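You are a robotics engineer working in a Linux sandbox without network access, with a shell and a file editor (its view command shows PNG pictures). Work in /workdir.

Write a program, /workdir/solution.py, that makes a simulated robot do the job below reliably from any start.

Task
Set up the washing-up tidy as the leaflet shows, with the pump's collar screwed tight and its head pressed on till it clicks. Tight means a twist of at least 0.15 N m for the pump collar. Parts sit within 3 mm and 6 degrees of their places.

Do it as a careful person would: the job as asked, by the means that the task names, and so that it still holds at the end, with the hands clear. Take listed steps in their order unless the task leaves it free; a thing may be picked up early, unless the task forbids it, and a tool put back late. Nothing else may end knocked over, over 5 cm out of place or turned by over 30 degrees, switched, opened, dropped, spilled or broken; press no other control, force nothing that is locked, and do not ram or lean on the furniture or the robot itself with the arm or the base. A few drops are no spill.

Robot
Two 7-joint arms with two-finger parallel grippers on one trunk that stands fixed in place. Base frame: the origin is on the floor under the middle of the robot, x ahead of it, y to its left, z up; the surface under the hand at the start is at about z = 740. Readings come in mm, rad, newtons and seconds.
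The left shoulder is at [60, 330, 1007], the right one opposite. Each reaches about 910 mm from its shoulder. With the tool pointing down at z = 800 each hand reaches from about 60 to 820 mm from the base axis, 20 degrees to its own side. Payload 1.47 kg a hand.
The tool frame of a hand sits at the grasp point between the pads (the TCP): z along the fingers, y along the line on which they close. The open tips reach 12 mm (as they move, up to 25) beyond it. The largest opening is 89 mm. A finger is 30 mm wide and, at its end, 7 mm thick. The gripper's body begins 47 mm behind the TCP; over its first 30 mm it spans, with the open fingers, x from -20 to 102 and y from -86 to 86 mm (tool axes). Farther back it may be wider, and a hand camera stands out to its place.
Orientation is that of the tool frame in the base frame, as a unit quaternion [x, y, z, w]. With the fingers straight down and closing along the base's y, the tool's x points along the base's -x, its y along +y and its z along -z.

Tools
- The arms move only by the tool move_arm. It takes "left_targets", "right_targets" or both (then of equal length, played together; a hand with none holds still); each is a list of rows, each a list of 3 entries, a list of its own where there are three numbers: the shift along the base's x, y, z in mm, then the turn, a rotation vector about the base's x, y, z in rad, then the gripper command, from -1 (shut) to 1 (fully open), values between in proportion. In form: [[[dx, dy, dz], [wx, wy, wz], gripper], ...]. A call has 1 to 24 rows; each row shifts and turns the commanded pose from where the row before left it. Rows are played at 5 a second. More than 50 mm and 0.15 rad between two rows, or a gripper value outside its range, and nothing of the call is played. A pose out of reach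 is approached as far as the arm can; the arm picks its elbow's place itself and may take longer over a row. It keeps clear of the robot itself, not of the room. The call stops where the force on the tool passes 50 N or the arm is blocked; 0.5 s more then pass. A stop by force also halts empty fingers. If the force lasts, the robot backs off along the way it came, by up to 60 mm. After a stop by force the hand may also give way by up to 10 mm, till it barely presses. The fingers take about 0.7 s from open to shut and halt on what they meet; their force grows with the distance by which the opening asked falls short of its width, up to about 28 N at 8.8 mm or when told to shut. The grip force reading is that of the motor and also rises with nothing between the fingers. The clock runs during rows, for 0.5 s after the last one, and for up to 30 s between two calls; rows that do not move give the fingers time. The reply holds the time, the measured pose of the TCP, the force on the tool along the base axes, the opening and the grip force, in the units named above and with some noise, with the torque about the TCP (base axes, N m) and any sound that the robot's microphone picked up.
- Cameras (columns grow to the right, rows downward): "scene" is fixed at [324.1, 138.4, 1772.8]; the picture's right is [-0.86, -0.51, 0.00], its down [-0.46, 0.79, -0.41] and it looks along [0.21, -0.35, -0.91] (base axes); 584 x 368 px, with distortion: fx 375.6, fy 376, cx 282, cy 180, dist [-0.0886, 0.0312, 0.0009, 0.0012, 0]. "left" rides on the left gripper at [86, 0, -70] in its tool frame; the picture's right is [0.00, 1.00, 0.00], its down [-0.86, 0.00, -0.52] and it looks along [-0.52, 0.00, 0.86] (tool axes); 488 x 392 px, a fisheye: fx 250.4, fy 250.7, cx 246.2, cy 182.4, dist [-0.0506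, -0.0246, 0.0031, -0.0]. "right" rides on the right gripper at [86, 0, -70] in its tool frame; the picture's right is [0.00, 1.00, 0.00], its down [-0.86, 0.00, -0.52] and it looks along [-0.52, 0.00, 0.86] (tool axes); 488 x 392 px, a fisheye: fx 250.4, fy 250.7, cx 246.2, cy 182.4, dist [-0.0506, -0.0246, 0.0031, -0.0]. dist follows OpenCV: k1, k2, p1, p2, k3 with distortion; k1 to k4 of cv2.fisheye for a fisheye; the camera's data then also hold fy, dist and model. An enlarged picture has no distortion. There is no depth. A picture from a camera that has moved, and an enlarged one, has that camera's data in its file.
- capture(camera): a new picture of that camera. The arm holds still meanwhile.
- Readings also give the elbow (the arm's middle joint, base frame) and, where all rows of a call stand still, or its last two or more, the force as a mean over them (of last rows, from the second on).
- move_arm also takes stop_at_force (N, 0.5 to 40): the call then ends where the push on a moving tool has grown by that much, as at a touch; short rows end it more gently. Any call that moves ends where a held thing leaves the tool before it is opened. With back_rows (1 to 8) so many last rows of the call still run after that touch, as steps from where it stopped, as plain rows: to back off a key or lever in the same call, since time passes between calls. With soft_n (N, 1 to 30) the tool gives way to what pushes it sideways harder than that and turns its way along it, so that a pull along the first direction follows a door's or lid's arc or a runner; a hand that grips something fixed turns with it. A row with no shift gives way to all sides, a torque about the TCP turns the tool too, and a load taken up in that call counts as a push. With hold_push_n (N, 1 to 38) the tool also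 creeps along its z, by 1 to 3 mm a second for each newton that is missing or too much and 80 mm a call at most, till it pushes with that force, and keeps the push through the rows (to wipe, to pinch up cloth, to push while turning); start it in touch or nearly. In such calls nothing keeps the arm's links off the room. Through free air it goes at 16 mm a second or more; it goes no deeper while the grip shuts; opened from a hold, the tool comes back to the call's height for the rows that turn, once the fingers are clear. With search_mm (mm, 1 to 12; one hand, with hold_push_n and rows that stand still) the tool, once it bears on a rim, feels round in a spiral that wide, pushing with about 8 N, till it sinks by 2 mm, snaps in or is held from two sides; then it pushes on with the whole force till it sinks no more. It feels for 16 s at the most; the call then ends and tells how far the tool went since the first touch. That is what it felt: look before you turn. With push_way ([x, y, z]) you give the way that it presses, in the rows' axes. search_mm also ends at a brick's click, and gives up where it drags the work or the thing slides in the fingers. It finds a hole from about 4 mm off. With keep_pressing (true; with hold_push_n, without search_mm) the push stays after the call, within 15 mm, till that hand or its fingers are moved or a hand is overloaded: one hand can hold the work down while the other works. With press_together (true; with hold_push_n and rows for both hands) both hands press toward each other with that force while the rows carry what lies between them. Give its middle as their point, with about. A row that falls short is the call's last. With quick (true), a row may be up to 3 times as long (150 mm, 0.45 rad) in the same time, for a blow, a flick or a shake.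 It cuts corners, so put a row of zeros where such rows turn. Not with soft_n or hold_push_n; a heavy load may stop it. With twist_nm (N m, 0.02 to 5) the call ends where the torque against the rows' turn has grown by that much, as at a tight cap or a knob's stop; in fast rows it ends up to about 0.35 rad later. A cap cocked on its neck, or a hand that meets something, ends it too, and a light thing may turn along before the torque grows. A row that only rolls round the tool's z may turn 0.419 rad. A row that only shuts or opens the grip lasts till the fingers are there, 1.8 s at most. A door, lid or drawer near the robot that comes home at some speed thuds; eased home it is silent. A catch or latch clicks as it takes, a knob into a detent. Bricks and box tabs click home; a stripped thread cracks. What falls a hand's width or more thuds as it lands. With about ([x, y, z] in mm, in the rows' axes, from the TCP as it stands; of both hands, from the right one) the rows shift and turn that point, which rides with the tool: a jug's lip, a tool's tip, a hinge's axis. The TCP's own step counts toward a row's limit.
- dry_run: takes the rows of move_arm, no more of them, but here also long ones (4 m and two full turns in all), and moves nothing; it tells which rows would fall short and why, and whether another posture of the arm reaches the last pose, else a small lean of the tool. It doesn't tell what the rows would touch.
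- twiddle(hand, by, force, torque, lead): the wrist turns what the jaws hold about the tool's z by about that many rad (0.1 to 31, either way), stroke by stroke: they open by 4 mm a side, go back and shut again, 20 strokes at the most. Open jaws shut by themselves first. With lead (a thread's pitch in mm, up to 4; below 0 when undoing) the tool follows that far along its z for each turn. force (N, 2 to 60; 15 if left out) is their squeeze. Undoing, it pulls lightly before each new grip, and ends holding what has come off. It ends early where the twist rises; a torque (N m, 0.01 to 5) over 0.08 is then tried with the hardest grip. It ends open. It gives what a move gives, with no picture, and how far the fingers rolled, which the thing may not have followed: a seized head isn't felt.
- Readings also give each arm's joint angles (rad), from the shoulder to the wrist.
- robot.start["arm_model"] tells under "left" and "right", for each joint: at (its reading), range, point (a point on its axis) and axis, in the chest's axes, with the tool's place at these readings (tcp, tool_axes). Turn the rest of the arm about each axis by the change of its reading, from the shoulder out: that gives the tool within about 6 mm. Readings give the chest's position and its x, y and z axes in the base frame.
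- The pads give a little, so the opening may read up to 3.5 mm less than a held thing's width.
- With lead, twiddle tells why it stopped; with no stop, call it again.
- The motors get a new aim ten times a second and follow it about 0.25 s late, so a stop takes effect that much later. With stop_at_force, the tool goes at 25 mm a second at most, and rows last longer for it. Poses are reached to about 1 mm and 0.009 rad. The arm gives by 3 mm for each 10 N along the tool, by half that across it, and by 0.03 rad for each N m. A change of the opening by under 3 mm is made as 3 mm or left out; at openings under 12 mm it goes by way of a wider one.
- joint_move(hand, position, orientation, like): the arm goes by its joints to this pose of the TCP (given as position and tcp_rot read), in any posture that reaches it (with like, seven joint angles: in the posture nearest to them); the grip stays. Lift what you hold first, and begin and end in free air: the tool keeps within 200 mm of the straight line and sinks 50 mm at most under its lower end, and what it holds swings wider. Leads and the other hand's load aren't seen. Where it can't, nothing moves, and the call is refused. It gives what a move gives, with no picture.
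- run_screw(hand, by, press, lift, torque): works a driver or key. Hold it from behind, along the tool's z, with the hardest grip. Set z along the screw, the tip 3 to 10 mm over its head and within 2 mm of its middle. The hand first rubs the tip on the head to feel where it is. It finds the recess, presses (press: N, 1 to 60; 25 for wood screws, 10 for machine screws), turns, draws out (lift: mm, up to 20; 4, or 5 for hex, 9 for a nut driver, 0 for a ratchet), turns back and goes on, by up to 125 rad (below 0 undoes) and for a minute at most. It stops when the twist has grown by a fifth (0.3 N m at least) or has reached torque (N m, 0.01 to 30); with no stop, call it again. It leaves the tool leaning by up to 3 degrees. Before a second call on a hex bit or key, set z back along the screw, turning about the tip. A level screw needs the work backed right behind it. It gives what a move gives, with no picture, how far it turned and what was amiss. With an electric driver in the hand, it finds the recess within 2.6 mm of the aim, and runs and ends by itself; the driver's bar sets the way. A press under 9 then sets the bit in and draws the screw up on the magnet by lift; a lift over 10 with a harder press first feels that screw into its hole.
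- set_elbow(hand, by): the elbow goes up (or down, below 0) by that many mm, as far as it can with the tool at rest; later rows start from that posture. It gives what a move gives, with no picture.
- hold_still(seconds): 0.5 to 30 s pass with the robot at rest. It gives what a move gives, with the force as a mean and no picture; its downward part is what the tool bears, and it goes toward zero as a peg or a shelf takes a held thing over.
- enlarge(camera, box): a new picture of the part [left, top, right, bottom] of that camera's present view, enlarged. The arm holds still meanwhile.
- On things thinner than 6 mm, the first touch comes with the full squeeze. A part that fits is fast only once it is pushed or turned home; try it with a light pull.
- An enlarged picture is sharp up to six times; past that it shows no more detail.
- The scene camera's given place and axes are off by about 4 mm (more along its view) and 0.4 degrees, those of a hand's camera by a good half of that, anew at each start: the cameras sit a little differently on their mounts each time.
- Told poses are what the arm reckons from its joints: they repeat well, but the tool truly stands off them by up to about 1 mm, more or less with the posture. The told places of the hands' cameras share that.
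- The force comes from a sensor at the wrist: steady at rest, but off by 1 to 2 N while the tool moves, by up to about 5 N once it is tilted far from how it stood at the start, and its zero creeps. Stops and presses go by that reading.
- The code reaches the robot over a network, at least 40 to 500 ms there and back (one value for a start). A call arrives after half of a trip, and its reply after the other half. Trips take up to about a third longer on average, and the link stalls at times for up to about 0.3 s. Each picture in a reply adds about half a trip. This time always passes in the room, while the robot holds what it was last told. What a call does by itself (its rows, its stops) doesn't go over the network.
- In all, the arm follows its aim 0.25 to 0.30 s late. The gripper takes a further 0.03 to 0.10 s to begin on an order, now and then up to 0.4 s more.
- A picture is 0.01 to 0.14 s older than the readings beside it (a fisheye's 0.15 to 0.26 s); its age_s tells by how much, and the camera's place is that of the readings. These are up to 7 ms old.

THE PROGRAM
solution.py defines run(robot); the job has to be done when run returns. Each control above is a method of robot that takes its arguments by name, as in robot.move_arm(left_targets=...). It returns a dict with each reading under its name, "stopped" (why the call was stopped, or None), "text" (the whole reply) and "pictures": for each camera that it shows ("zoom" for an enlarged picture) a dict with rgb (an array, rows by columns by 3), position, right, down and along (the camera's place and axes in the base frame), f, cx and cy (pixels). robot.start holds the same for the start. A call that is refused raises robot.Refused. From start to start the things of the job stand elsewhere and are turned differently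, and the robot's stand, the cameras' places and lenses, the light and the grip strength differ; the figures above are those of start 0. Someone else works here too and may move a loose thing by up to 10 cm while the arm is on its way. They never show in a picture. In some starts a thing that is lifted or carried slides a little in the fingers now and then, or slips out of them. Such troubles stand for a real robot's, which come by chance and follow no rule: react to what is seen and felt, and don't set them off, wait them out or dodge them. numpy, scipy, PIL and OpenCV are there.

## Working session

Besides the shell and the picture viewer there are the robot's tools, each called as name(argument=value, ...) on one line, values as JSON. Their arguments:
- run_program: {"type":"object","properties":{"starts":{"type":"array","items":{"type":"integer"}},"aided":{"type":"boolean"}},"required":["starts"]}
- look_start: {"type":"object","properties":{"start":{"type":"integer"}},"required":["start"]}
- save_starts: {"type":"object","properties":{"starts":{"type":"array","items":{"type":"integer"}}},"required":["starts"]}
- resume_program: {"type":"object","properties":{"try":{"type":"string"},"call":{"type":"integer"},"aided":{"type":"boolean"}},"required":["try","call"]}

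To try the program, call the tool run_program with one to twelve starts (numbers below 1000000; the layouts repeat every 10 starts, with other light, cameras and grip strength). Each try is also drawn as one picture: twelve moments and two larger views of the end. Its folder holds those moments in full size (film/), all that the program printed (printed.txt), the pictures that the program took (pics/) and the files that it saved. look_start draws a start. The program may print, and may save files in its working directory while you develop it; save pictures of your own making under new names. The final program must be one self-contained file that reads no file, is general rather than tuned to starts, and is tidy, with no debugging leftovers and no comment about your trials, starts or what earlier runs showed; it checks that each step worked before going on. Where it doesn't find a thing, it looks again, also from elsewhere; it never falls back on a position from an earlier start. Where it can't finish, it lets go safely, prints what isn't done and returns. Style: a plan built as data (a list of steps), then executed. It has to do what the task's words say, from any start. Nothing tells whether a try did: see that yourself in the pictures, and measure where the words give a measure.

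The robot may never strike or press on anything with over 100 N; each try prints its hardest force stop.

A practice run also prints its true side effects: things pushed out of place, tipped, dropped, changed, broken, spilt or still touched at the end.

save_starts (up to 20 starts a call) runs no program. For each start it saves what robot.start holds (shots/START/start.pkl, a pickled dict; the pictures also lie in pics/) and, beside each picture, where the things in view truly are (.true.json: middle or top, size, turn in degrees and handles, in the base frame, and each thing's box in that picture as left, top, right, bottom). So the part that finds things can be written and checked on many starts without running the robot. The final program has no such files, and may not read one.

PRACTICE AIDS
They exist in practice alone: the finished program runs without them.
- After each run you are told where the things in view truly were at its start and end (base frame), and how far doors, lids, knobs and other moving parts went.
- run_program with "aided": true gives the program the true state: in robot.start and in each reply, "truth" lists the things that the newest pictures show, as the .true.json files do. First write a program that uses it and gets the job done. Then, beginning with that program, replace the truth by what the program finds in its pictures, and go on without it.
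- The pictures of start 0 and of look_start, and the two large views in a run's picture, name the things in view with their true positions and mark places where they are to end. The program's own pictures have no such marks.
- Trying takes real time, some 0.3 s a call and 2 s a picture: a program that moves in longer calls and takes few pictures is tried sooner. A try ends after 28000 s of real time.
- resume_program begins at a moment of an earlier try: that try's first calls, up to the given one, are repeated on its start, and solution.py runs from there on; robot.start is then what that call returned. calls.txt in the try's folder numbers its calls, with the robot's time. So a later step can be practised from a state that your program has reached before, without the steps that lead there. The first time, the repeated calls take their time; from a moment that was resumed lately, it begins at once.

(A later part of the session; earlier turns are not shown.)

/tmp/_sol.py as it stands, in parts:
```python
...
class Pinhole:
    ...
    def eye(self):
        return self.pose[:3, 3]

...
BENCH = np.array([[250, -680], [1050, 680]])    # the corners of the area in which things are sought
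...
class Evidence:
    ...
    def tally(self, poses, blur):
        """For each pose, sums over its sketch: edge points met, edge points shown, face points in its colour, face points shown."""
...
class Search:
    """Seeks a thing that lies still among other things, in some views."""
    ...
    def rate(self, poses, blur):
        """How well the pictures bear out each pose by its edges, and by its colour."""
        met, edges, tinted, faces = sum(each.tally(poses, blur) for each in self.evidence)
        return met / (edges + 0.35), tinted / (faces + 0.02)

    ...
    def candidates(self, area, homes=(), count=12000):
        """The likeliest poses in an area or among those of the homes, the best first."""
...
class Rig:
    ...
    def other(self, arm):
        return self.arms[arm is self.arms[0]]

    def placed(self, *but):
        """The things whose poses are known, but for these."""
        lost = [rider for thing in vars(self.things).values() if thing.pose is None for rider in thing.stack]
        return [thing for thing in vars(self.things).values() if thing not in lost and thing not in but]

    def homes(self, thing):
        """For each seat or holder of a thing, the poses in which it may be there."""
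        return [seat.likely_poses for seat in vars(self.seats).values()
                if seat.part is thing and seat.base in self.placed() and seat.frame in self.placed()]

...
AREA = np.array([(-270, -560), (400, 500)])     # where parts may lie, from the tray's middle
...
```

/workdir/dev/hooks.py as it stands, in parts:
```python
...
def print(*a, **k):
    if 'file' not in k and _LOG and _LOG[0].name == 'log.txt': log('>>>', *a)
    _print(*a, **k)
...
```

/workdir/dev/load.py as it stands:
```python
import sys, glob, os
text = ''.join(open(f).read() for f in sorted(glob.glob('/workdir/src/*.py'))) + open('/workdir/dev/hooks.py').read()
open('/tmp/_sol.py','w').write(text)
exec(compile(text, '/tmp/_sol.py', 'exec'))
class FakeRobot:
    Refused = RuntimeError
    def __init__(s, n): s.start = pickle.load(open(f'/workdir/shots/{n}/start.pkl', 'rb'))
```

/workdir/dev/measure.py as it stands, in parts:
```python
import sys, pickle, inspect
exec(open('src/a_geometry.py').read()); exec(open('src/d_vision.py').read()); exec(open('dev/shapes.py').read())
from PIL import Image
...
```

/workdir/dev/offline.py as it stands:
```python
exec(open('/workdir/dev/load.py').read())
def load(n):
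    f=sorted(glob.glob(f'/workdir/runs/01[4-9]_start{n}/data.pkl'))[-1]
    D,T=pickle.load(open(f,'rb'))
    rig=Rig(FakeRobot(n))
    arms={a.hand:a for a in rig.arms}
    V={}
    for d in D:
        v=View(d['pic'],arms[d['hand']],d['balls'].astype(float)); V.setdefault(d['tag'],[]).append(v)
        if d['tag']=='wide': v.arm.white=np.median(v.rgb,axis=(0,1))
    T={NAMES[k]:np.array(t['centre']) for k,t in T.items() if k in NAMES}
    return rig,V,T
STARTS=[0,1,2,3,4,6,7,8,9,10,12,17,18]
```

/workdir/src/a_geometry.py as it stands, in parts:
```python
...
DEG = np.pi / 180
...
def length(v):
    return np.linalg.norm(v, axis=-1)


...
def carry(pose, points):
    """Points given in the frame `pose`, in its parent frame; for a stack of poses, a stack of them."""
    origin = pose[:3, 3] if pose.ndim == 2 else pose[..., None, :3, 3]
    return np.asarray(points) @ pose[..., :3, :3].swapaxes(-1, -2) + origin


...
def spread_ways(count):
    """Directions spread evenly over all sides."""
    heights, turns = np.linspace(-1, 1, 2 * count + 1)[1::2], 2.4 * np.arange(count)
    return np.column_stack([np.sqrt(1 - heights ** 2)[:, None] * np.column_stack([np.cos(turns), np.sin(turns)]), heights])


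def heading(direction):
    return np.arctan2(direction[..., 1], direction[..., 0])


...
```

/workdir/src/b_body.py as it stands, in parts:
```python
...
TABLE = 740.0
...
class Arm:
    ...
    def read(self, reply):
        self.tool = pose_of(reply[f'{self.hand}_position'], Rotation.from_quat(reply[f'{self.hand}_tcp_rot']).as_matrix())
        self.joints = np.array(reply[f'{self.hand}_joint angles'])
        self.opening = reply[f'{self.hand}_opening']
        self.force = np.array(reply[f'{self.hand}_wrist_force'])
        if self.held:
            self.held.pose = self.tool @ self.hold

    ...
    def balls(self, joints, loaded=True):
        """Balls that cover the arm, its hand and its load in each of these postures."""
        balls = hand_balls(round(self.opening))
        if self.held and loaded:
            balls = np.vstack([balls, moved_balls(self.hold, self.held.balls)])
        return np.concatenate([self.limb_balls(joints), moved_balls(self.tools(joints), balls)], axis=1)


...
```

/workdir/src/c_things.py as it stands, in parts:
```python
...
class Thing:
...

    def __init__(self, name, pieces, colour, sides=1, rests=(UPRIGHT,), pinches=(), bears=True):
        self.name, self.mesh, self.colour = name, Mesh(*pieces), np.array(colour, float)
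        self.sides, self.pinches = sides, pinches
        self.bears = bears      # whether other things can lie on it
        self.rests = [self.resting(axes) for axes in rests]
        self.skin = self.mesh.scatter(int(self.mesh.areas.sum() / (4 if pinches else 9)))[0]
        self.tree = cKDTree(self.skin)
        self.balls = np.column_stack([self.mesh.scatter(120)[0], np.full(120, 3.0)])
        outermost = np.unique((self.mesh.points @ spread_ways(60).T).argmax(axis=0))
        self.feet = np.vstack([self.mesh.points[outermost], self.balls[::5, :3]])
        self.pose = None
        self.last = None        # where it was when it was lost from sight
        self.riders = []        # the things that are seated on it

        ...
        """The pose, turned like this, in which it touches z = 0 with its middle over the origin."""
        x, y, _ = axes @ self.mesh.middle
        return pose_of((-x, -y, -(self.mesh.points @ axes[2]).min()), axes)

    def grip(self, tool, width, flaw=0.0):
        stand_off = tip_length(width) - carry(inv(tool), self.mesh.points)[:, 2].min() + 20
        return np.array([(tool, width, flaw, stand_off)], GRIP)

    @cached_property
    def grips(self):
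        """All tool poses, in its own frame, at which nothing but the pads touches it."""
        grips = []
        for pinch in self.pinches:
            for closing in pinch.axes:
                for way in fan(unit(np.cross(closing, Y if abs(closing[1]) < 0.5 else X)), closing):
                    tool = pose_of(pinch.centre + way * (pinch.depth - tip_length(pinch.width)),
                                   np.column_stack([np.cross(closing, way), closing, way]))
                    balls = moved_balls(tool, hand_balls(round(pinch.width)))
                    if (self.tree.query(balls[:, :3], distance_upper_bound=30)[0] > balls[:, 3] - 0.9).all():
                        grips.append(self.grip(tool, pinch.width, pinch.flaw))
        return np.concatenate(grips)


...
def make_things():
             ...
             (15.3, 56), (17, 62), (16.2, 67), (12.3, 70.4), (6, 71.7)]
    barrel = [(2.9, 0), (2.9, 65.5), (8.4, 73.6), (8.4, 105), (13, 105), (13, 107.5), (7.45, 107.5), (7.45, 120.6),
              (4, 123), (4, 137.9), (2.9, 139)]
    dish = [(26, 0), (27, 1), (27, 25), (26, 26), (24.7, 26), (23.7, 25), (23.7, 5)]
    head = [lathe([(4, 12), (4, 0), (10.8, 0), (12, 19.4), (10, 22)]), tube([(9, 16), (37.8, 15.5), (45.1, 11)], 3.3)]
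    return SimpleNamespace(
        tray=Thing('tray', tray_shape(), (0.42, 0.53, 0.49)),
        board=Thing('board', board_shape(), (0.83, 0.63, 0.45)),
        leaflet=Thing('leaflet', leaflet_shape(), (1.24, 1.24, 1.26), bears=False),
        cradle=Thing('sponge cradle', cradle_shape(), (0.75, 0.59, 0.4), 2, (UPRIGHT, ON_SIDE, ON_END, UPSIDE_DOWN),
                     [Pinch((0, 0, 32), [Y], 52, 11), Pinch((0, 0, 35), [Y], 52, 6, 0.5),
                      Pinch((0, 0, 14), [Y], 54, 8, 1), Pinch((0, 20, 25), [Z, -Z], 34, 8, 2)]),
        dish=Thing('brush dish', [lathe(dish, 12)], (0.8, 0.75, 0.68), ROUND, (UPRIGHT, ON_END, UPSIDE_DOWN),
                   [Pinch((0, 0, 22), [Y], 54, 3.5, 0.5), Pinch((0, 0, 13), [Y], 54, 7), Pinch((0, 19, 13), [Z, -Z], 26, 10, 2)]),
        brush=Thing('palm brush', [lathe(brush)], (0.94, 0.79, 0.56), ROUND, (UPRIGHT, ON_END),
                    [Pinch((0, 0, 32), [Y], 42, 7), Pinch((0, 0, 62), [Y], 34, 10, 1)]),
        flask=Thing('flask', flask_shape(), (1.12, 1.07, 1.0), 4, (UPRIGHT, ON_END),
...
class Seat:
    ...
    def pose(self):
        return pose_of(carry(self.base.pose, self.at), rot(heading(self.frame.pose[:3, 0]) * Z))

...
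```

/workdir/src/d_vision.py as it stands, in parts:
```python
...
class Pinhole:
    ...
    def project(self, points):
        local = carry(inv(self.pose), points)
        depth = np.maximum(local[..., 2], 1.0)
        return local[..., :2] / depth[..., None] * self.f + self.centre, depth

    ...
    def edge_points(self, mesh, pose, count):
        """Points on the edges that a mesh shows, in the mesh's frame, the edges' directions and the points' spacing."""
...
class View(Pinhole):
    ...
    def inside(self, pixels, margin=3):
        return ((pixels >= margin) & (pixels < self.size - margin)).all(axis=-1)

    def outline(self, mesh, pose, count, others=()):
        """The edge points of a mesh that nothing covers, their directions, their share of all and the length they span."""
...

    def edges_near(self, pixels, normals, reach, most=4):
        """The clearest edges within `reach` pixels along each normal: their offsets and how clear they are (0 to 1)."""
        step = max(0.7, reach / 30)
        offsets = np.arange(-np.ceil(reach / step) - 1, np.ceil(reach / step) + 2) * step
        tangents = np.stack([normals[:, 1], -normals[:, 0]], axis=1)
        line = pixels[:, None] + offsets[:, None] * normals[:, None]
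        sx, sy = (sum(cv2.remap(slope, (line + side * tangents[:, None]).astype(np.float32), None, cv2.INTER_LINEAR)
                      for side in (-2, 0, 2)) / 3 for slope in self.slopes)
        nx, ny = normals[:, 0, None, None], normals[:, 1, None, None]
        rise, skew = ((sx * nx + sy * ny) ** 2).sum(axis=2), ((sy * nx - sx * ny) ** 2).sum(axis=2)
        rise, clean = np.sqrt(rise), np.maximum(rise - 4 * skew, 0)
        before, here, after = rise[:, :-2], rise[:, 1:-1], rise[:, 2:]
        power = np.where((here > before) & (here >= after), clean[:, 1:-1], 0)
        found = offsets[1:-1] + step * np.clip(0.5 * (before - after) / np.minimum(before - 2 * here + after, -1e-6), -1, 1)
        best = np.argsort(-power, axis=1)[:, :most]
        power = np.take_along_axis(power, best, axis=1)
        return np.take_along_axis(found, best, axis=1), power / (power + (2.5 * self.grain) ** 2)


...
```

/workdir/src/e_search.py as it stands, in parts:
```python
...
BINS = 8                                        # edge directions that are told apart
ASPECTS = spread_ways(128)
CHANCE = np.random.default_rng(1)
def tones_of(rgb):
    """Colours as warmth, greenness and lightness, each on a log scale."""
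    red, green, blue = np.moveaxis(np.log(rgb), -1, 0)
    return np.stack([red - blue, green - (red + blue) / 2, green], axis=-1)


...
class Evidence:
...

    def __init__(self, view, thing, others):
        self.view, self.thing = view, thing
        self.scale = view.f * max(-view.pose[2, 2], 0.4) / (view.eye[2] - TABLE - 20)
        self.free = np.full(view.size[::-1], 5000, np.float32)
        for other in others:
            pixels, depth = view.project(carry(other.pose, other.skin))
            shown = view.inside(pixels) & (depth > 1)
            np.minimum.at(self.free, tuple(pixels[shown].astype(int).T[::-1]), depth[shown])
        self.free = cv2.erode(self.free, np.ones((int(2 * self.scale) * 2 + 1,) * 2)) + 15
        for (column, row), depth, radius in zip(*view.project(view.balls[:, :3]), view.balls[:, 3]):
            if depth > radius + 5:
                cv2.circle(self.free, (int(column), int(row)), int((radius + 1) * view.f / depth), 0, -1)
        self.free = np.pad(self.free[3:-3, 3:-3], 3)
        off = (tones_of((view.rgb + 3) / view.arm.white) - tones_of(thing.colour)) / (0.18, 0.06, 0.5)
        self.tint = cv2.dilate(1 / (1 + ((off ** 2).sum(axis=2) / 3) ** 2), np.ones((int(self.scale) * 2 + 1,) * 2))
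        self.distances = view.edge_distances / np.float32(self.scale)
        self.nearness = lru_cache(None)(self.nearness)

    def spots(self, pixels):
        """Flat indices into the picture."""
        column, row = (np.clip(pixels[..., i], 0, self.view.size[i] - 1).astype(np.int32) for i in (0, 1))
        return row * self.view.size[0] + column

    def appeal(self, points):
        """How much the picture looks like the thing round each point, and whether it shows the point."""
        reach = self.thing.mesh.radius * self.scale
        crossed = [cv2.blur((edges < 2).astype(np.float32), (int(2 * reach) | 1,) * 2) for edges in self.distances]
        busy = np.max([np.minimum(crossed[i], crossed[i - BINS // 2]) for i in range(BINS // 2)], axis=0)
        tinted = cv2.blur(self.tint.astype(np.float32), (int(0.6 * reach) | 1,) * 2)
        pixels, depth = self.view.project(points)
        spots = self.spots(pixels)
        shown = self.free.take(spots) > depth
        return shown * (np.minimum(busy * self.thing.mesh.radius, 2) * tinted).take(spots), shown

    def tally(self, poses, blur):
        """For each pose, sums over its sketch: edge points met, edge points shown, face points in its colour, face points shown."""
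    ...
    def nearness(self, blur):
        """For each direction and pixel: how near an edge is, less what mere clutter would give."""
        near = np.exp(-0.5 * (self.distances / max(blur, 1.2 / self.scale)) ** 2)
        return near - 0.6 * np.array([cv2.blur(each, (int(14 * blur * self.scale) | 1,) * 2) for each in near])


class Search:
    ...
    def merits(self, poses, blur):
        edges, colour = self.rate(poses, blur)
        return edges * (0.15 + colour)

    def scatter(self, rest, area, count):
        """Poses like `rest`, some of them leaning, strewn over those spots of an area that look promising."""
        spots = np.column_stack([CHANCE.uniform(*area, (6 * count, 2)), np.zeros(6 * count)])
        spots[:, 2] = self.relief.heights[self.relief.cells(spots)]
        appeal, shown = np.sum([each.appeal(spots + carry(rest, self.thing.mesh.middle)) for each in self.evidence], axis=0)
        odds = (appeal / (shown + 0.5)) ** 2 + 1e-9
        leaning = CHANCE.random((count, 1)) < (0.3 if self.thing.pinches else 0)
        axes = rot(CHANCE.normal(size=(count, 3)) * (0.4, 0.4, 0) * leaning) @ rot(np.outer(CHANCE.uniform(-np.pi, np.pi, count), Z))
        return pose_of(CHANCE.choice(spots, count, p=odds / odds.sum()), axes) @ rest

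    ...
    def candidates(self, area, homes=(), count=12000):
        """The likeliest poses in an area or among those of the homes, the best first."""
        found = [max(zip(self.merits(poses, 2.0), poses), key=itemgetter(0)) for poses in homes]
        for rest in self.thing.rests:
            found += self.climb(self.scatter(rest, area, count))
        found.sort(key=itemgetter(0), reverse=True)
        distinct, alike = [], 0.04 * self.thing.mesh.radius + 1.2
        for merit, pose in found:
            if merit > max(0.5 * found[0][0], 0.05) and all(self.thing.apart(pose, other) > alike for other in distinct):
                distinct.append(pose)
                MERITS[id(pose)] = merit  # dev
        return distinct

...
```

```bash
cd /workdir && export OMP_NUM_THREADS=1 OPENBLAS_NUM_THREADS=1 && (ulimit -v 2500000; timeout 500 python3 dev/t_search.py 0 2>&1 | tail -20)
```

```text
             ~~~~~~~~~~^^^^^^^^^^^^^^^^^^^^^^^^^^^^^^^^^
  File "/tmp/_sol.py", line 948, in climb
    merits = self.merits(broods.reshape(-1, 4, 4), blur).reshape(broods.shape[:2])
             ~~~~~~~~~~~^^^^^^^^^^^^^^^^^^^^^^^^^^^^^^^^
  File "/tmp/_sol.py", line 929, in merits
    edges, colour = self.rate(poses, blur)
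                    ~~~~~~~~~^^^^^^^^^^^^^
  File "/tmp/_sol.py", line 925, in rate
    met, edges, tinted, faces = sum(each.tally(poses, blur) for each in self.evidence)
                                ~~~^^^^^^^^^^^^^^^^^^^^^^^^^^^^^^^^^^^^^^^^^^^^^^^^^^^
  File "/tmp/_sol.py", line 925, in <genexpr>
    met, edges, tinted, faces = sum(each.tally(poses, blur) for each in self.evidence)
                                    ~~~~~~~~~~^^^^^^^^^^^^^
  File "/tmp/_sol.py", line 903, in tally
    met = self.nearness(blur).take(bins * self.free.size + spots[:, :40])
          ~~~~~~~~~~~~~^^^^^^
  File "/tmp/_sol.py", line 912, in nearness
    return near - 0.6 * np.array([cv2.blur(each, (int(14 * blur * self.scale) | 1,) * 2) for each in near])
           ~~~~~^~~~~~~~~~~~~~~~~~~~~~~~~~~~~~~~~~~~~~~~~~~~~~~~~~~~~~~~~~~~~~~~~~~~~~~~~~~~~~~~~~~~~~~~~~~
numpy._core._exceptions._ArrayMemoryError: Unable to allocate 14.5 MiB for an array with shape (8, 488, 488) and data type float64
```

```bash
cd /workdir && python3 - <<'E'
p='src/e_search.py'; s=open(p).read()
s=s.replace("""        self.scale = view.f * max(-view.pose[2, 2], 0.4) / (view.eye[2] - TABLE - 20)
""","""        self.scale = float(view.f * max(-view.pose[2, 2], 0.4) / (view.eye[2] - TABLE - 20))
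""")
s=s.replace("""        self.tint = cv2.dilate(1 / (1 + ((off ** 2).sum(axis=2) / 3) ** 2), np.ones((int(self.scale) * 2 + 1,) * 2))
        self.distances = view.edge_distances / np.float32(self.scale)
        self.nearness = lru_cache(None)(self.nearness)
""","""        self.tint = cv2.dilate(np.float32(1 / (1 + ((off ** 2).sum(axis=2) / 3) ** 2)), np.ones((int(self.scale) * 2 + 1,) * 2))
        self.maps = {}
""")
s=s.replace("""cv2.blur((edges < 2).astype(np.float32), (int(2 * reach) | 1,) * 2) for edges in self.distances]""","""cv2.blur(np.float32(edges < 2 * self.scale), (int(2 * reach) | 1,) * 2) for edges in self.view.edge_distances]""")
s=s.replace("cv2.blur(self.tint.astype(np.float32), ","cv2.blur(self.tint, ")
s=s.replace("""self.nearness(blur).take(bins * self.free.size + spots[:, :40])""","""self.nearness(blur).take(bins * self.free.size + spots[:, :40]) / 100""")
s=s.replace("""        \"\"\"For each direction and pixel: how near an edge is, less what mere clutter would give.\"\"\"
        near = np.exp(-0.5 * (self.distances / max(blur, 1.2 / self.scale)) ** 2)
        return near - 0.6 * np.array([cv2.blur(each, (int(14 * blur * self.scale) | 1,) * 2) for each in near])
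""","""        \"\"\"For each direction and pixel: how near an edge is, less what mere clutter would give, in hundredths.\"\"\"
        if blur not in self.maps:
            near = 100 * np.exp(-0.5 * np.minimum(self.view.edge_distances / float(max(blur * self.scale, 1.2)), 5) ** 2)
            self.maps[blur] = np.int8([each - 0.6 * cv2.blur(each, (int(14 * blur * self.scale) | 1,) * 2) for each in near])
        return self.maps[blur]
""")
open(p,'w').write(s)
E
export OMP_NUM_THREADS=1 OPENBLAS_NUM_THREADS=1; (ulimit -v 1800000; timeout 560 python3 dev/t_search.py 0 1 2 3 2>&1 | tail -20) & (ulimit -v 1800000; timeout 560 python3 dev/t_search.py 4 6 7 8 2>&1 | tail -20); wait
```

```text
0 board [0] 0.35/0.00 a2 1s | tray [0] 0.32/0.00 a2 1s | **leaflet [] 0.00/0.26 a-1 1s | barrel [0] 0.34/0.31 a1 2s | **rail [] 0.00/0.41 a-1 1s | flask [0] 0.42/0.29 a2 2s | cradle [0] 0.26/0.23 a4 3s | brush [0] 0.37/0.23 a2 2s | dish [0] 0.54/0.30 a4 2s | head [0] 0.42/0.23 a1 2s | collar [0] 0.57/0.38 a1 2s
1 board [0] 0.38/0.00 a2 1s | tray [0] 0.31/0.00 a2 1s | leaflet [0] 0.27/0.26 a2 1s | barrel [0] 0.45/0.31 a1 2s | rail [0] 0.35/0.31 a1 1s | flask [0] 0.34/0.26 a2 2s | **cradle [2] 0.22/0.25 a3 2s | brush [0] 0.44/0.00 a2 1s | dish [0] 0.49/0.27 a4 2s | head [0] 0.49/0.00 a1 2s | collar [0] 0.60/0.38 a1 2s
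2 board [0] 0.33/0.00 a2 1s | tray [0] 0.28/0.00 a3 1s | **leaflet [] 0.00/0.25 a-1 1s | **barrel [11] 0.14/0.28 a3 2s | **rail [] 0.00/0.30 a-1 1s | flask [0] 0.44/0.26 a2 2s | cradle [0] 0.36/0.25 a2 2s | brush [0] 0.34/0.18 a2 2s | dish [0] 0.51/0.32 a3 2s | head [0] 0.21/0.16 a2 3s | collar [0] 0.44/0.41 a2 2s
3 board [0] 0.29/0.00 a2 1s | tray [0] 0.29/0.00 a2 1s | leaflet [0] 0.31/0.25 a2 1s | **barrel [7] 0.25/0.32 a1 2s | **rail [16] 0.24/0.30 a1 1s | flask [0] 0.31/0.31 a2 2s | cradle [0] 0.39/0.28 a2 2s | brush [0] 0.58/0.00 a1 2s | dish [0] 0.53/0.34 a4 2s | head [0] 0.55/0.37 a1 2s | **collar [1] 0.48/0.49 a2 2s
4 board [0] 0.34/0.00 a2 1s | tray [0] 0.32/0.00 a2 1s | leaflet [0] 0.29/0.26 a4 1s | **barrel [6] 0.27/0.31 a2 2s | **rail [6] 0.28/0.37 a2 1s | flask [0] 0.35/0.34 a2 2s | cradle [0] 0.30/0.26 a1 3s | brush [0] 0.48/0.00 a2 2s | dish [0] 0.56/0.34 a3 2s | head [0] 0.44/0.25 a1 2s | **collar [1] 0.44/0.46 a1 2s
6 board [0] 0.33/0.00 a2 1s | tray [0] 0.31/0.00 a2 1s | leaflet [0] 0.31/0.26 a3 1s | barrel [0] 0.38/0.31 a1 2s | **rail [1] 0.34/0.37 a1 1s | flask [0] 0.43/0.31 a1 2s | cradle [0] 0.32/0.24 a2 2s | brush [0] 0.47/0.00 a2 2s | dish [0] 0.52/0.28 a3 2s | head [0] 0.54/0.31 a1 3s | collar [0] 0.50/0.38 a1 2s
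7 board [0] 0.39/0.00 a2 1s | tray [0] 0.28/0.00 a2 1s | leaflet [0] 0.30/0.25 a2 1s | **barrel [16] 0.22/0.32 a1 2s | **rail [5] 0.29/0.43 a1 1s | **flask [3] 0.27/0.34 a2 2s | cradle [0] 0.34/0.24 a1 2s | brush [0] 0.48/0.00 a2 2s | dish [0] 0.49/0.38 a3 2s | head [0] 0.41/0.30 a1 2s | collar [0] 0.59/0.42 a1 2s
8 board [0] 0.39/0.00 a2 1s | tray [0] 0.38/0.00 a2 1s | leaflet [0] 0.35/0.28 a1 1s | barrel [0] 0.34/0.30 a1 2s | **rail [] 0.00/0.41 a-1 1s | flask [0] 0.41/0.28 a2 2s | cradle [0] 0.27/0.19 a3 2s | brush [0] 0.27/0.21 a2 2s | dish [0] 0.54/0.32 a4 2s | head [0] 0.37/0.27 a1 3s | collar [0] 0.47/0.31 a1 2s
```

```bash
cd /workdir && cat > dev/t_see.py <<'E'
exec(open('/workdir/dev/offline.py').read())
P=pickle.load(open('/workdir/dev/poses.pkl','rb'))
n=int(sys.argv[1]); names=sys.argv[2:]
rig,V,T=load(n); th=rig.things
for a,m in zip(rig.arms,P[n]['mounts']): a.mount=m
views=V['tile0']
for v in views: v.pose=v.told@v.arm.mount
ims=[np.clip(v.rgb*1.2,0,255).astype('u1').copy() for v in views]
for name in ('board','tray','leaflet','barrel','rail','flask','cradle','brush','dish','head','collar'):
    t=getattr(th,name); true=P[n]['poses'][name]
    if name in names:
        s=Search(t,views,rig.placed(t)); c=s.candidates(th.tray.pose[:2,3]+AREA,rig.homes(t))
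        for p,col in [(true,(0,255,0))]+[(p,(255,0,255)) for p in c[:3]]:
            print(name,col,np.round(carry(p,t.mesh.middle)),np.round(np.ravel(s.rate(p[None],1.5)),2),[np.round(e.tally(p[None],1.5).ravel(),2).tolist() for e in s.evidence if e.tally(p[None],1.5)[1]>0])
            for v,im in zip(views,ims):
                for u in v.project(carry(p,v.outline(t.mesh,p,90)[0]))[0]: im[int(u[1]),int(u[0])]=col
    t.pose=true
Image.fromarray(np.vstack([np.hstack(ims[:3]),np.hstack(ims[3:6])])).save('/tmp/see.png')
print([e.scale for e in s.evidence])
E
export OMP_NUM_THREADS=1 OPENBLAS_NUM_THREADS=1; python3 dev/t_see.py 2 barrel rail
```

```text
barrel (0, 255, 0) [651.  96. 825.] [0.24 0.89] [[0.02, 0.08, 0.0, 0.0], [0.15, 0.54, 0.69, 0.77], [0.11, 0.3, 0.46, 0.5], [0.22, 0.78, 0.72, 0.8]]
barrel (255, 0, 255) [ 777. -360.  750.] [0.26 0.95] [[0.18, 0.64, 0.62, 0.64], [0.27, 1.0, 0.97, 1.0], [0.14, 0.3, 0.17, 0.2]]
barrel (255, 0, 255) [ 785. -549.  755.] [0.24 0.96] [[0.14, 0.64, 0.63, 0.64], [0.21, 0.45, 0.4, 0.42]]
barrel (255, 0, 255) [ 782. -383.  754.] [0.23 0.97] [[0.14, 0.64, 0.62, 0.64], [0.33, 1.0, 0.98, 1.0]]
rail (0, 255, 0) [ 704. -100.  824.] [0.25 0.66] [[-0.0, 0.06, 0.03, 0.11], [0.29, 0.73, 0.52, 0.74], [0.06, 0.29, 0.06, 0.07]]
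rail (255, 0, 255) [ 838. -427.  745.] [0.24 0.89] [[0.12, 0.27, 0.25, 0.26], [0.13, 0.4, 0.37, 0.42]]
rail (255, 0, 255) [ 785. -219.  751.] [0.23 0.78] [[0.07, 0.3, 0.29, 0.32], [0.15, 0.45, 0.51, 0.58], [0.12, 0.4, 0.29, 0.4], [0.05, 0.23, 0.11, 0.21]]
rail (255, 0, 255) [ 783. -286.  752.] [0.25 0.78] [[0.08, 0.35, 0.33, 0.37], [0.19, 0.55, 0.51, 0.58], [0.15, 0.42, 0.28, 0.47]]
[0.6352111406671949, 1.1024753826329594, 0.8057944133443757, 0.8370392856411282, 0.7538512084228227, 0.8026508390286786]
```

View /tmp/see.png

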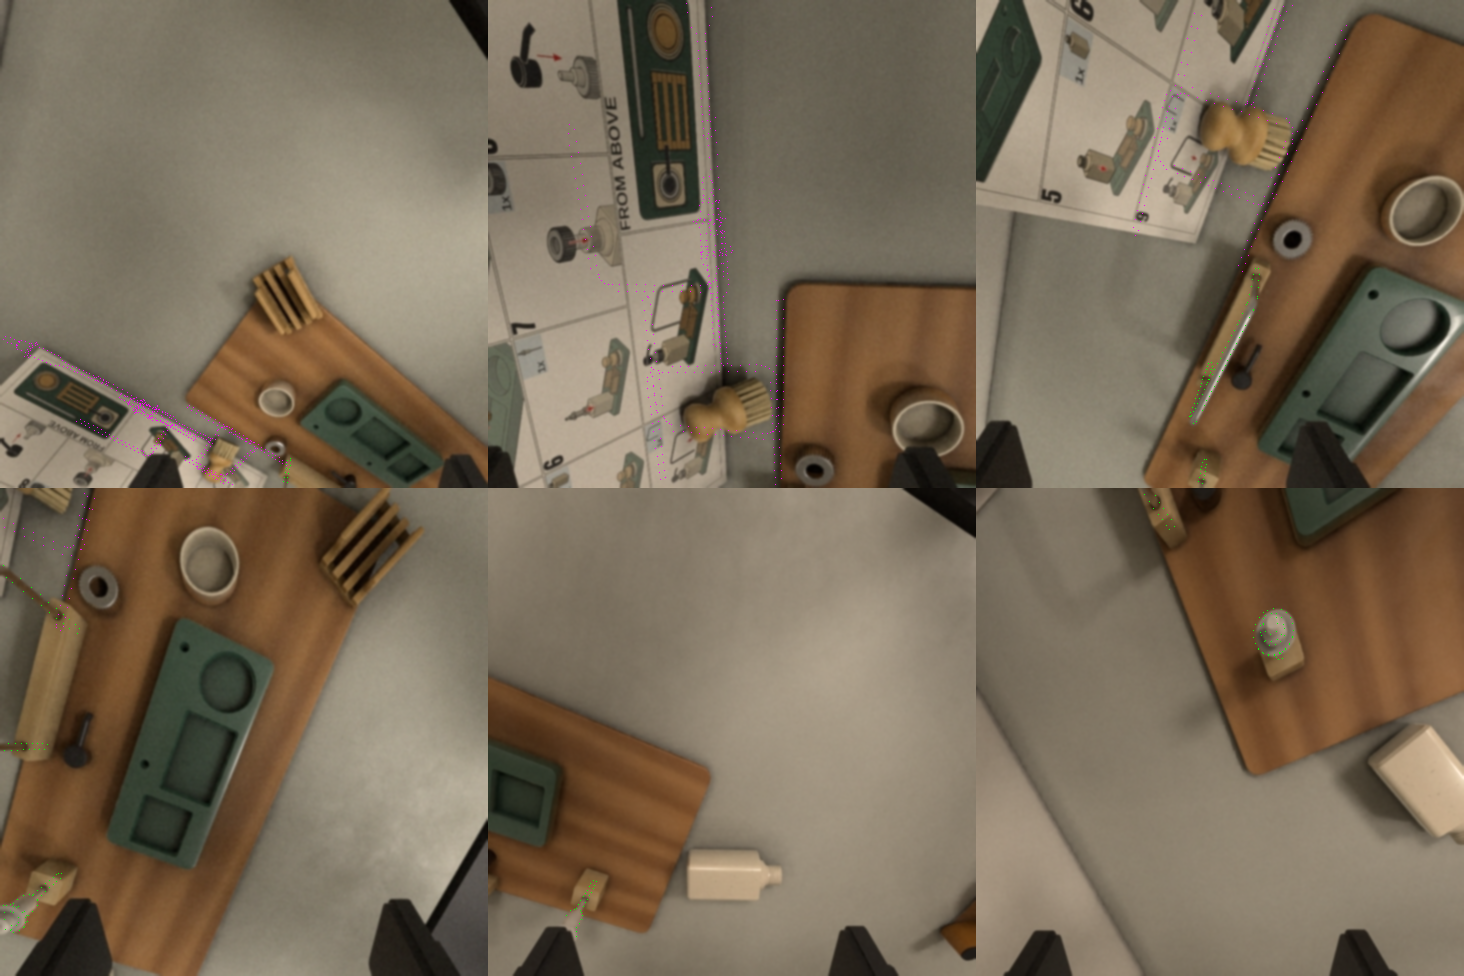

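```bash
cd /workdir && cat > dev/t_see2.py <<'E'
exec(open('/workdir/dev/offline.py').read())
P=pickle.load(open('/workdir/dev/poses.pkl','rb'))
rows=[]
for n in map(int,sys.argv[1:]):
    rig,V,T=load(n); th=rig.things
    views=V['wide']
    ims=[np.clip(v.rgb*1.2,0,255).astype('u1').copy() for v in views]
    for name in ('board','tray','leaflet'):
        t=getattr(th,name); true=P[n]['poses'][name]
        if name=='leaflet':
            s=Search(t,views,rig.placed(t)); c=s.candidates(BENCH,count=30000)
            for p,col in [(true,(0,255,0))]+[(p,(255,0,255)) for p in c[:1]]:
                print(name,col,np.round(carry(p,t.mesh.middle)),round(heading(p[:3,0])/DEG),np.round(np.ravel(s.rate(p[None],4)),2),[np.round(e.tally(p[None],4).ravel(),2).tolist() for e in s.evidence])
                for v,im in zip(views,ims):
                    for u in v.project(carry(p,v.outline(t.mesh,p,900)[0]))[0]: im[int(u[1]),int(u[0])]=col
            print(T.get('leaflet'))
        t.pose=true
    rows.append(np.hstack(ims))
Image.fromarray(np.vstack(rows)).save('/tmp/see.png')
E
export OMP_NUM_THREADS=1 OPENBLAS_NUM_THREADS=1; python3 dev/t_see2.py 0 2
```

```text
leaflet (0, 255, 0) [ 861. -353.  871.] -90 [0.16 0.8 ] [[0.0, 0.0, 0.0, 0.0], [0.11, 0.35, 0.31, 0.36]]
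leaflet (255, 0, 255) [692. 175. 871.] 90 [0.22 0.96] [[0.11, 0.29, 0.29, 0.29], [0.09, 0.28, 0.3, 0.3]]
None
leaflet (0, 255, 0) [ 855. -369.  872.] -89 [0.17 0.69] [[0.0, 0.0, 0.0, 0.0], [0.1, 0.25, 0.22, 0.3]]
leaflet (255, 0, 255) [1054.  558.  871.] 137 [0.2  0.96] [[0.02, 0.17, 0.22, 0.22], [0.16, 0.4, 0.39, 0.4]]
None
```

View /tmp/see.png

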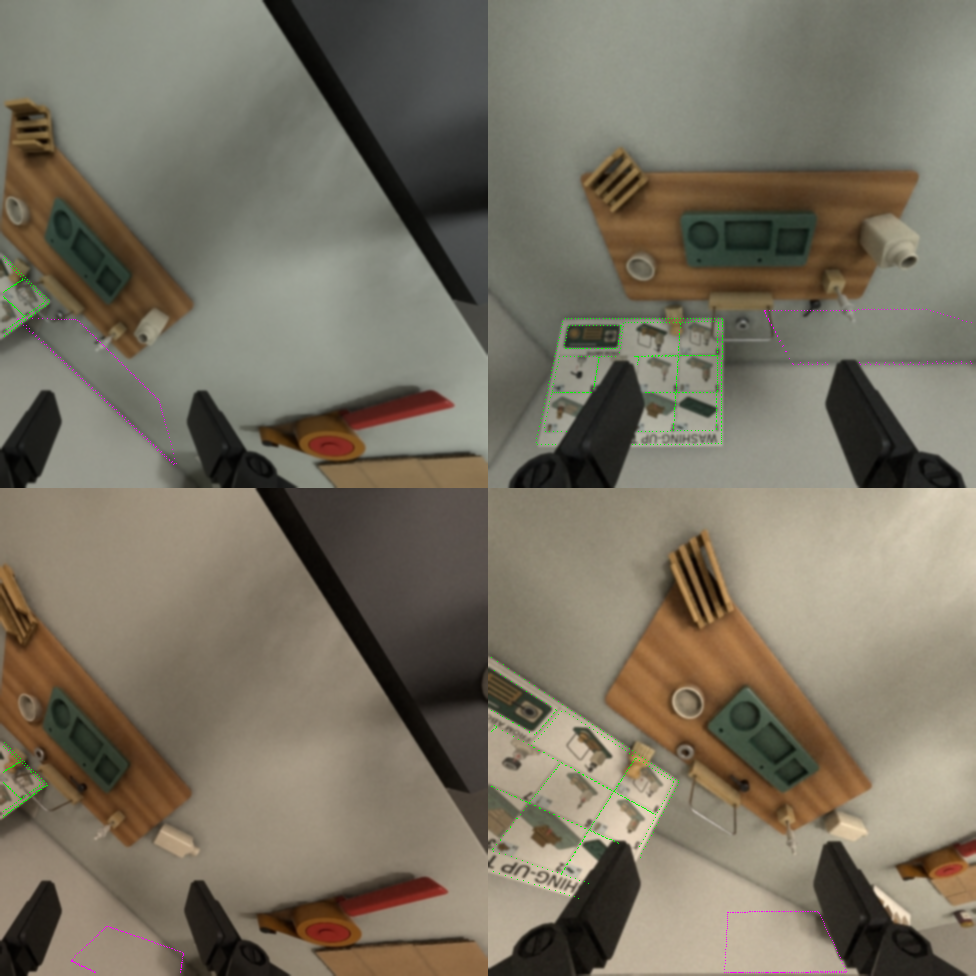

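```bash
cd /workdir && python3 - <<'E'
p='src/d_vision.py'; s=open(p).read()
old=s[s.index("    @cached_property\n    def edge_distances"):s.index("    def edges_near")]
new='''    @cached_property
    def edge_map(self):
        """Which pixels lie on an edge, and the direction across the edge there."""
        sx, sy = self.slopes
        xx, xy, yy = (sx * sx).sum(axis=2), (sx * sy).sum(axis=2), (sy * sy).sum(axis=2)
        soft = np.hypot(*(length(cv2.GaussianBlur(slope, (0, 0), 2.5)) for slope in self.slopes))
        across, rise = np.arctan2(2 * xy, xx - yy) / 2, 20 * np.maximum(np.sqrt(xx + yy) - soft, 0) / self.grain
        return cv2.Canny(*(np.int16(rise * wave(across)) for wave in (np.cos, np.sin)), 40, 70, L2gradient=True) > 0, across

'''
s=s.replace(old,new); open(p,'w').write(s)

p='src/e_search.py'; s=open(p).read()
old=s[s.index("    def __init__(self, view, thing, others):\n        self.view, self.thing"):s.index("    def spots(self")]
new='''    def __init__(self, view, thing, others):
        self.view, self.thing, self.maps = view, thing, {}
        self.scale = float(view.f * max(-view.pose[2, 2], 0.4) / (view.eye[2] - TABLE - 20))
        self.free, self.distances = self.free_depths(others), self.edge_distances(others)
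        off = (tones_of((view.rgb + 3) / view.arm.white) - tones_of(thing.colour)) / (0.18, 0.06, 0.5)
        self.tint = cv2.dilate(np.float32(1 / (1 + ((off ** 2).sum(axis=2) / 3) ** 2)), self.disc(1))

    def disc(self, radius):
        return cv2.getStructuringElement(cv2.MORPH_ELLIPSE, (2 * round(radius * self.scale) + 1,) * 2)

    def nearest_depths(self, clouds, radius):
        """For each pixel, the depth of the nearest of these points, each taken as a disc of that radius."""
        depths = np.full(self.view.size[::-1], UNBOUNDED, np.float32)
        for pixels, depth in map(self.view.project, clouds):
            shown = self.view.inside(pixels, 0) & (depth > 1)
            np.minimum.at(depths, tuple(pixels[shown].astype(int).T[::-1]), depth[shown])
        return cv2.erode(depths, self.disc(radius))

    def free_depths(self, others):
        """How far each pixel sees past the robot and the other things."""
        free = self.nearest_depths([carry(other.pose, other.skin) for other in others], 2.5) + 15
        for (column, row), depth, radius in zip(*self.view.project(self.view.balls[:, :3]), self.view.balls[:, 3]):
            if depth > radius + 5:
                cv2.circle(free, (int(column), int(row)), int((radius + 1) * self.view.f / depth), 0, -1)
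        return np.pad(free[3:-3, 3:-3], 3)

    def edge_distances(self, others):
        """For each direction, how far each pixel is from an edge that runs about that way and isn't another thing's."""
        outlines = [carry(other.pose, self.view.edge_points(other.mesh, other.pose, int(8 * other.mesh.radius))[0]) for other in others]
        edges, across = self.view.edge_map
        edges = edges & (self.nearest_depths(outlines, 3) == UNBOUNDED)
        return np.array([cv2.distanceTransform(np.uint8(~edges | (np.abs(np.cos(across - way)) > 0.36)), cv2.DIST_L2, 3)
                         for way in np.arange(BINS) * np.pi / BINS])

'''
s=s.replace(old,new).replace("self.view.edge_distances","self.distances")
s=s.replace("ASPECTS = spread_ways(128)","UNBOUNDED = 5000                                # a depth beyond everything\nASPECTS = spread_ways(128)")
s=s.replace("CHANCE.uniform(-np.pi, np.pi, count), Z))","CHANCE.uniform(*self.thing.headings, count), Z))")
s=s.replace("max(zip(self.merits(poses, 2.0), poses), key=itemgetter(0)) for poses in homes]","max(zip(1.6 * self.merits(poses, 2.0), poses), key=itemgetter(0)) for poses in homes]")
open(p,'w').write(s)

p='src/c_things.py'; s=open(p).read()
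s=s.replace("pinches=(), bears=True):","pinches=(), bears=True, headings=(-np.pi, np.pi)):")
s=s.replace("""        self.bears = bears      # whether other things can lie on it
""","""        self.bears = bears          # whether other things can lie on it
        self.headings = headings    # between which it may be turned
""")
s=s.replace("(1.24, 1.24, 1.26), bears=False),","(1.24, 1.24, 1.26), bears=False, headings=(-135 * DEG, -45 * DEG)),")
open(p,'w').write(s)
E
export OMP_NUM_THREADS=1 OPENBLAS_NUM_THREADS=1; (ulimit -v 1800000; timeout 560 python3 dev/t_search.py 0 1 2 3 9 10 2>&1 | tail -20) & (ulimit -v 1800000; timeout 560 python3 dev/t_search.py 4 6 7 8 12 17 18 2>&1 | tail -20); wait
```

```text
0 board [0] 0.35/0.00 a2 1s | tray [0] 0.32/0.00 a2 1s | leaflet [0] 0.24/0.00 a3 1s | barrel [0] 0.50/0.26 a1 2s | **rail [2] 0.33/0.38 a1 1s | flask [0] 0.40/0.27 a2 2s | cradle [0] 0.29/0.21 a2 3s | brush [0] 0.40/0.00 a2 2s | dish [0] 0.55/0.32 a3 2s | head [0] 0.43/0.00 a2 3s | collar [0] 0.58/0.38 a1 2s
1 board [0] 0.38/0.00 a2 1s | tray [0] 0.31/0.00 a2 1s | leaflet [0] 0.27/0.00 a2 1s | barrel [0] 0.70/0.00 a1 1s | rail [0] 0.55/0.43 a1 1s | flask [0] 0.37/0.25 a2 2s | cradle [0] 0.29/0.25 a2 2s | brush [0] 0.38/0.00 a2 2s | dish [0] 0.49/0.33 a4 2s | head [0] 0.43/0.26 a2 2s | collar [0] 0.61/0.39 a1 2s
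2 board [0] 0.33/0.00 a2 1s | tray [0] 0.28/0.00 a3 1s | leaflet [0] 0.24/0.22 a10 1s | **barrel [6] 0.21/0.23 a3 1s | **rail [17] 0.15/0.27 a2 1s | flask [0] 0.51/0.27 a2 2s | cradle [0] 0.39/0.23 a2 2s | brush [0] 0.32/0.16 a2 2s | dish [0] 0.52/0.34 a3 2s | head [0] 0.33/0.19 a1 3s | collar [0] 0.44/0.35 a1 2s
3 board [0] 0.29/0.00 a2 1s | tray [0] 0.28/0.00 a2 1s | leaflet [0] 0.33/0.00 a2 1s | barrel [0] 0.41/0.27 a1 1s | **rail [1] 0.35/0.39 a1 1s | flask [0] 0.37/0.28 a2 2s | cradle [0] 0.33/0.26 a4 2s | brush [0] 0.53/0.00 a1 2s | dish [0] 0.54/0.41 a4 2s | head [0] 0.55/0.30 a1 2s | **collar [6] 0.39/0.49 a2 2s
9 board [0] 0.34/0.00 a2 1s | tray [0] 0.33/0.00 a2 1s | leaflet [0] 0.38/0.00 a2 1s | barrel [0] 0.52/0.00 a1 1s | **rail [7] 0.25/0.29 a1 1s | flask [0] 0.51/0.29 a2 2s | cradle [0] 0.24/0.22 a3 3s | brush [0] 0.34/0.18 a2 2s | dish [0] 0.39/0.30 a3 2s | head [0] 0.39/0.24 a1 2s | collar [0] 0.56/0.42 a1 2s
10 board [0] 0.38/0.00 a2 1s | tray [0] 0.37/0.00 a2 1s | **leaflet [] 0.00/0.35 a-1 1s | barrel [0] 0.43/0.33 a1 1s | rail [0] 0.60/0.38 a1 1s | flask [0] 0.40/0.30 a2 2s | cradle [0] 0.28/0.22 a3 2s | brush [0] 0.48/0.00 a1 2s | dish [0] 0.58/0.30 a4 2s | head [0] 0.46/0.35 a2 2s | collar [0] 0.59/0.45 a2 2s
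4 board [0] 0.34/0.00 a2 1s | tray [0] 0.33/0.00 a2 1s | leaflet [0] 0.29/0.00 a4 1s | barrel [0] 0.41/0.32 a2 1s | rail [0] 0.48/0.34 a2 1s | flask [0] 0.33/0.30 a2 2s | cradle [0] 0.33/0.27 a3 3s | brush [0] 0.48/0.00 a2 2s | dish [0] 0.57/0.39 a3 2s | head [0] 0.45/0.00 a1 2s | **collar [3] 0.43/0.51 a1 2s
6 board [0] 0.33/0.00 a2 1s | tray [0] 0.31/0.00 a3 1s | leaflet [0] 0.32/0.00 a4 1s | barrel [0] 0.50/0.27 a1 1s | rail [0] 0.51/0.40 a1 1s | flask [0] 0.43/0.30 a2 2s | cradle [0] 0.28/0.24 a4 3s | brush [0] 0.45/0.00 a2 2s | dish [0] 0.53/0.29 a3 2s | head [0] 0.57/0.00 a1 3s | collar [0] 0.51/0.42 a1 2s
7 board [0] 0.39/0.00 a2 1s | tray [0] 0.28/0.00 a2 1s | leaflet [0] 0.31/0.00 a4 1s | barrel [0] 0.35/0.28 a1 1s | rail [0] 0.43/0.39 a1 1s | flask [0] 0.47/0.28 a2 2s | cradle [0] 0.35/0.20 a1 2s | brush [0] 0.45/0.00 a2 2s | **dish [1] 0.46/0.47 a4 2s | head [0] 0.41/0.25 a2 2s | collar [0] 0.59/0.49 a1 2s
8 board [0] 0.39/0.00 a2 1s | tray [0] 0.38/0.00 a2 1s | leaflet [0] 0.36/0.00 a2 1s | barrel [0] 0.49/0.30 a1 1s | **rail [14] 0.25/0.34 a1 1s | flask [0] 0.43/0.29 a1 2s | cradle [0] 0.30/0.19 a2 2s | brush [0] 0.24/0.20 a4 2s | dish [0] 0.53/0.00 a4 2s | head [0] 0.39/0.28 a1 3s | collar [0] 0.51/0.40 a1 2s
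12 board [0] 0.31/0.00 a2 1s | tray [0] 0.31/0.00 a2 1s | leaflet [0] 0.27/0.20 a5 1s | barrel [0] 0.31/0.28 a2 1s | **rail [1] 0.45/0.46 a1 1s | flask [0] 0.38/0.31 a2 2s | cradle [0] 0.30/0.25 a2 2s | brush [0] 0.30/0.17 a2 2s | dish [0] 0.54/0.31 a4 2s | head [0] 0.46/0.00 a1 2s | collar [0] 0.56/0.44 a1 2s
17 board [0] 0.40/0.00 a2 1s | tray [0] 0.32/0.00 a2 1s | leaflet [0] 0.28/0.00 a3 1s | barrel [0] 0.41/0.30 a2 1s | **rail [17] 0.19/0.36 a2 1s | flask [0] 0.47/0.30 a2 2s | cradle [0] 0.34/0.21 a1 2s | brush [0] 0.43/0.00 a2 2s | dish [0] 0.47/0.39 a3 2s | head [0] 0.38/0.24 a1 2s | collar [0] 0.58/0.49 a2 2s
18 board [0] 0.31/0.00 a2 1s | tray [0] 0.28/0.00 a3 1s | leaflet [0] 0.26/0.19 a16 1s | barrel [0] 0.51/0.00 a1 1s | rail [0] 0.58/0.46 a1 1s | flask [0] 0.42/0.28 a2 2s | cradle [0] 0.31/0.27 a2 2s | brush [0] 0.36/0.21 a2 2s | dish [0] 0.52/0.00 a3 2s | head [0] 0.38/0.30 a2 2s | collar [0] 0.54/0.36 a1 2s
```

```bash
cd /workdir && export OMP_NUM_THREADS=1 OPENBLAS_NUM_THREADS=1; python3 dev/t_see2.py 10 && cp /tmp/see.png /tmp/see0.png; python3 dev/t_see.py 3 collar rail
```

```text
leaflet (0, 255, 0) [ 416. -619.  871.] 0 [0.14 0.82] [[0.07, 0.18, 0.15, 0.17], [0.0, 0.0, 0.0, 0.0]]
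leaflet (255, 0, 255) [ 872. -352.  871.] -93 [0.28 0.94] [[0.16, 0.39, 0.35, 0.36], [0.14, 0.36, 0.36, 0.36]]
None
rail (0, 255, 0) [703. -52. 824.] [0.25 0.88] [[0.3, 0.85, 0.9, 1.0]]
rail (255, 0, 255) [941. -56. 792.] [0.35 0.91] [[0.44, 0.9, 0.85, 0.92]]
rail (255, 0, 255) [ 937. -108.  805.] [0.32 0.87] [[0.34, 0.7, 0.59, 0.67]]
rail (255, 0, 255) [ 939. -109.  802.] [0.37 0.8 ] [[0.36, 0.62, 0.48, 0.58]]
collar (0, 255, 0) [707. 118. 759.] [0.33 0.75] [[0.39, 1.0, 0.62, 1.0], [0.04, 0.19, 0.18, 0.27], [0.41, 1.0, 0.91, 1.0]]
collar (255, 0, 255) [ 945. -122.  758.] [0.46 0.98] [[0.56, 0.85, 0.91, 0.92]]
collar (255, 0, 255) [ 969. -129.  758.] [0.42 0.92] [[0.49, 0.82, 0.79, 0.83]]
collar (255, 0, 255) [ 934. -116.  759.] [0.4  0.98] [[0.54, 1.0, 1.0, 1.0]]
[0.6607348054534771, 1.0994310092344277, 1.1138514236127102, 1.1600410083747124, 0.6399143920879298, 1.1374223811484314]
```

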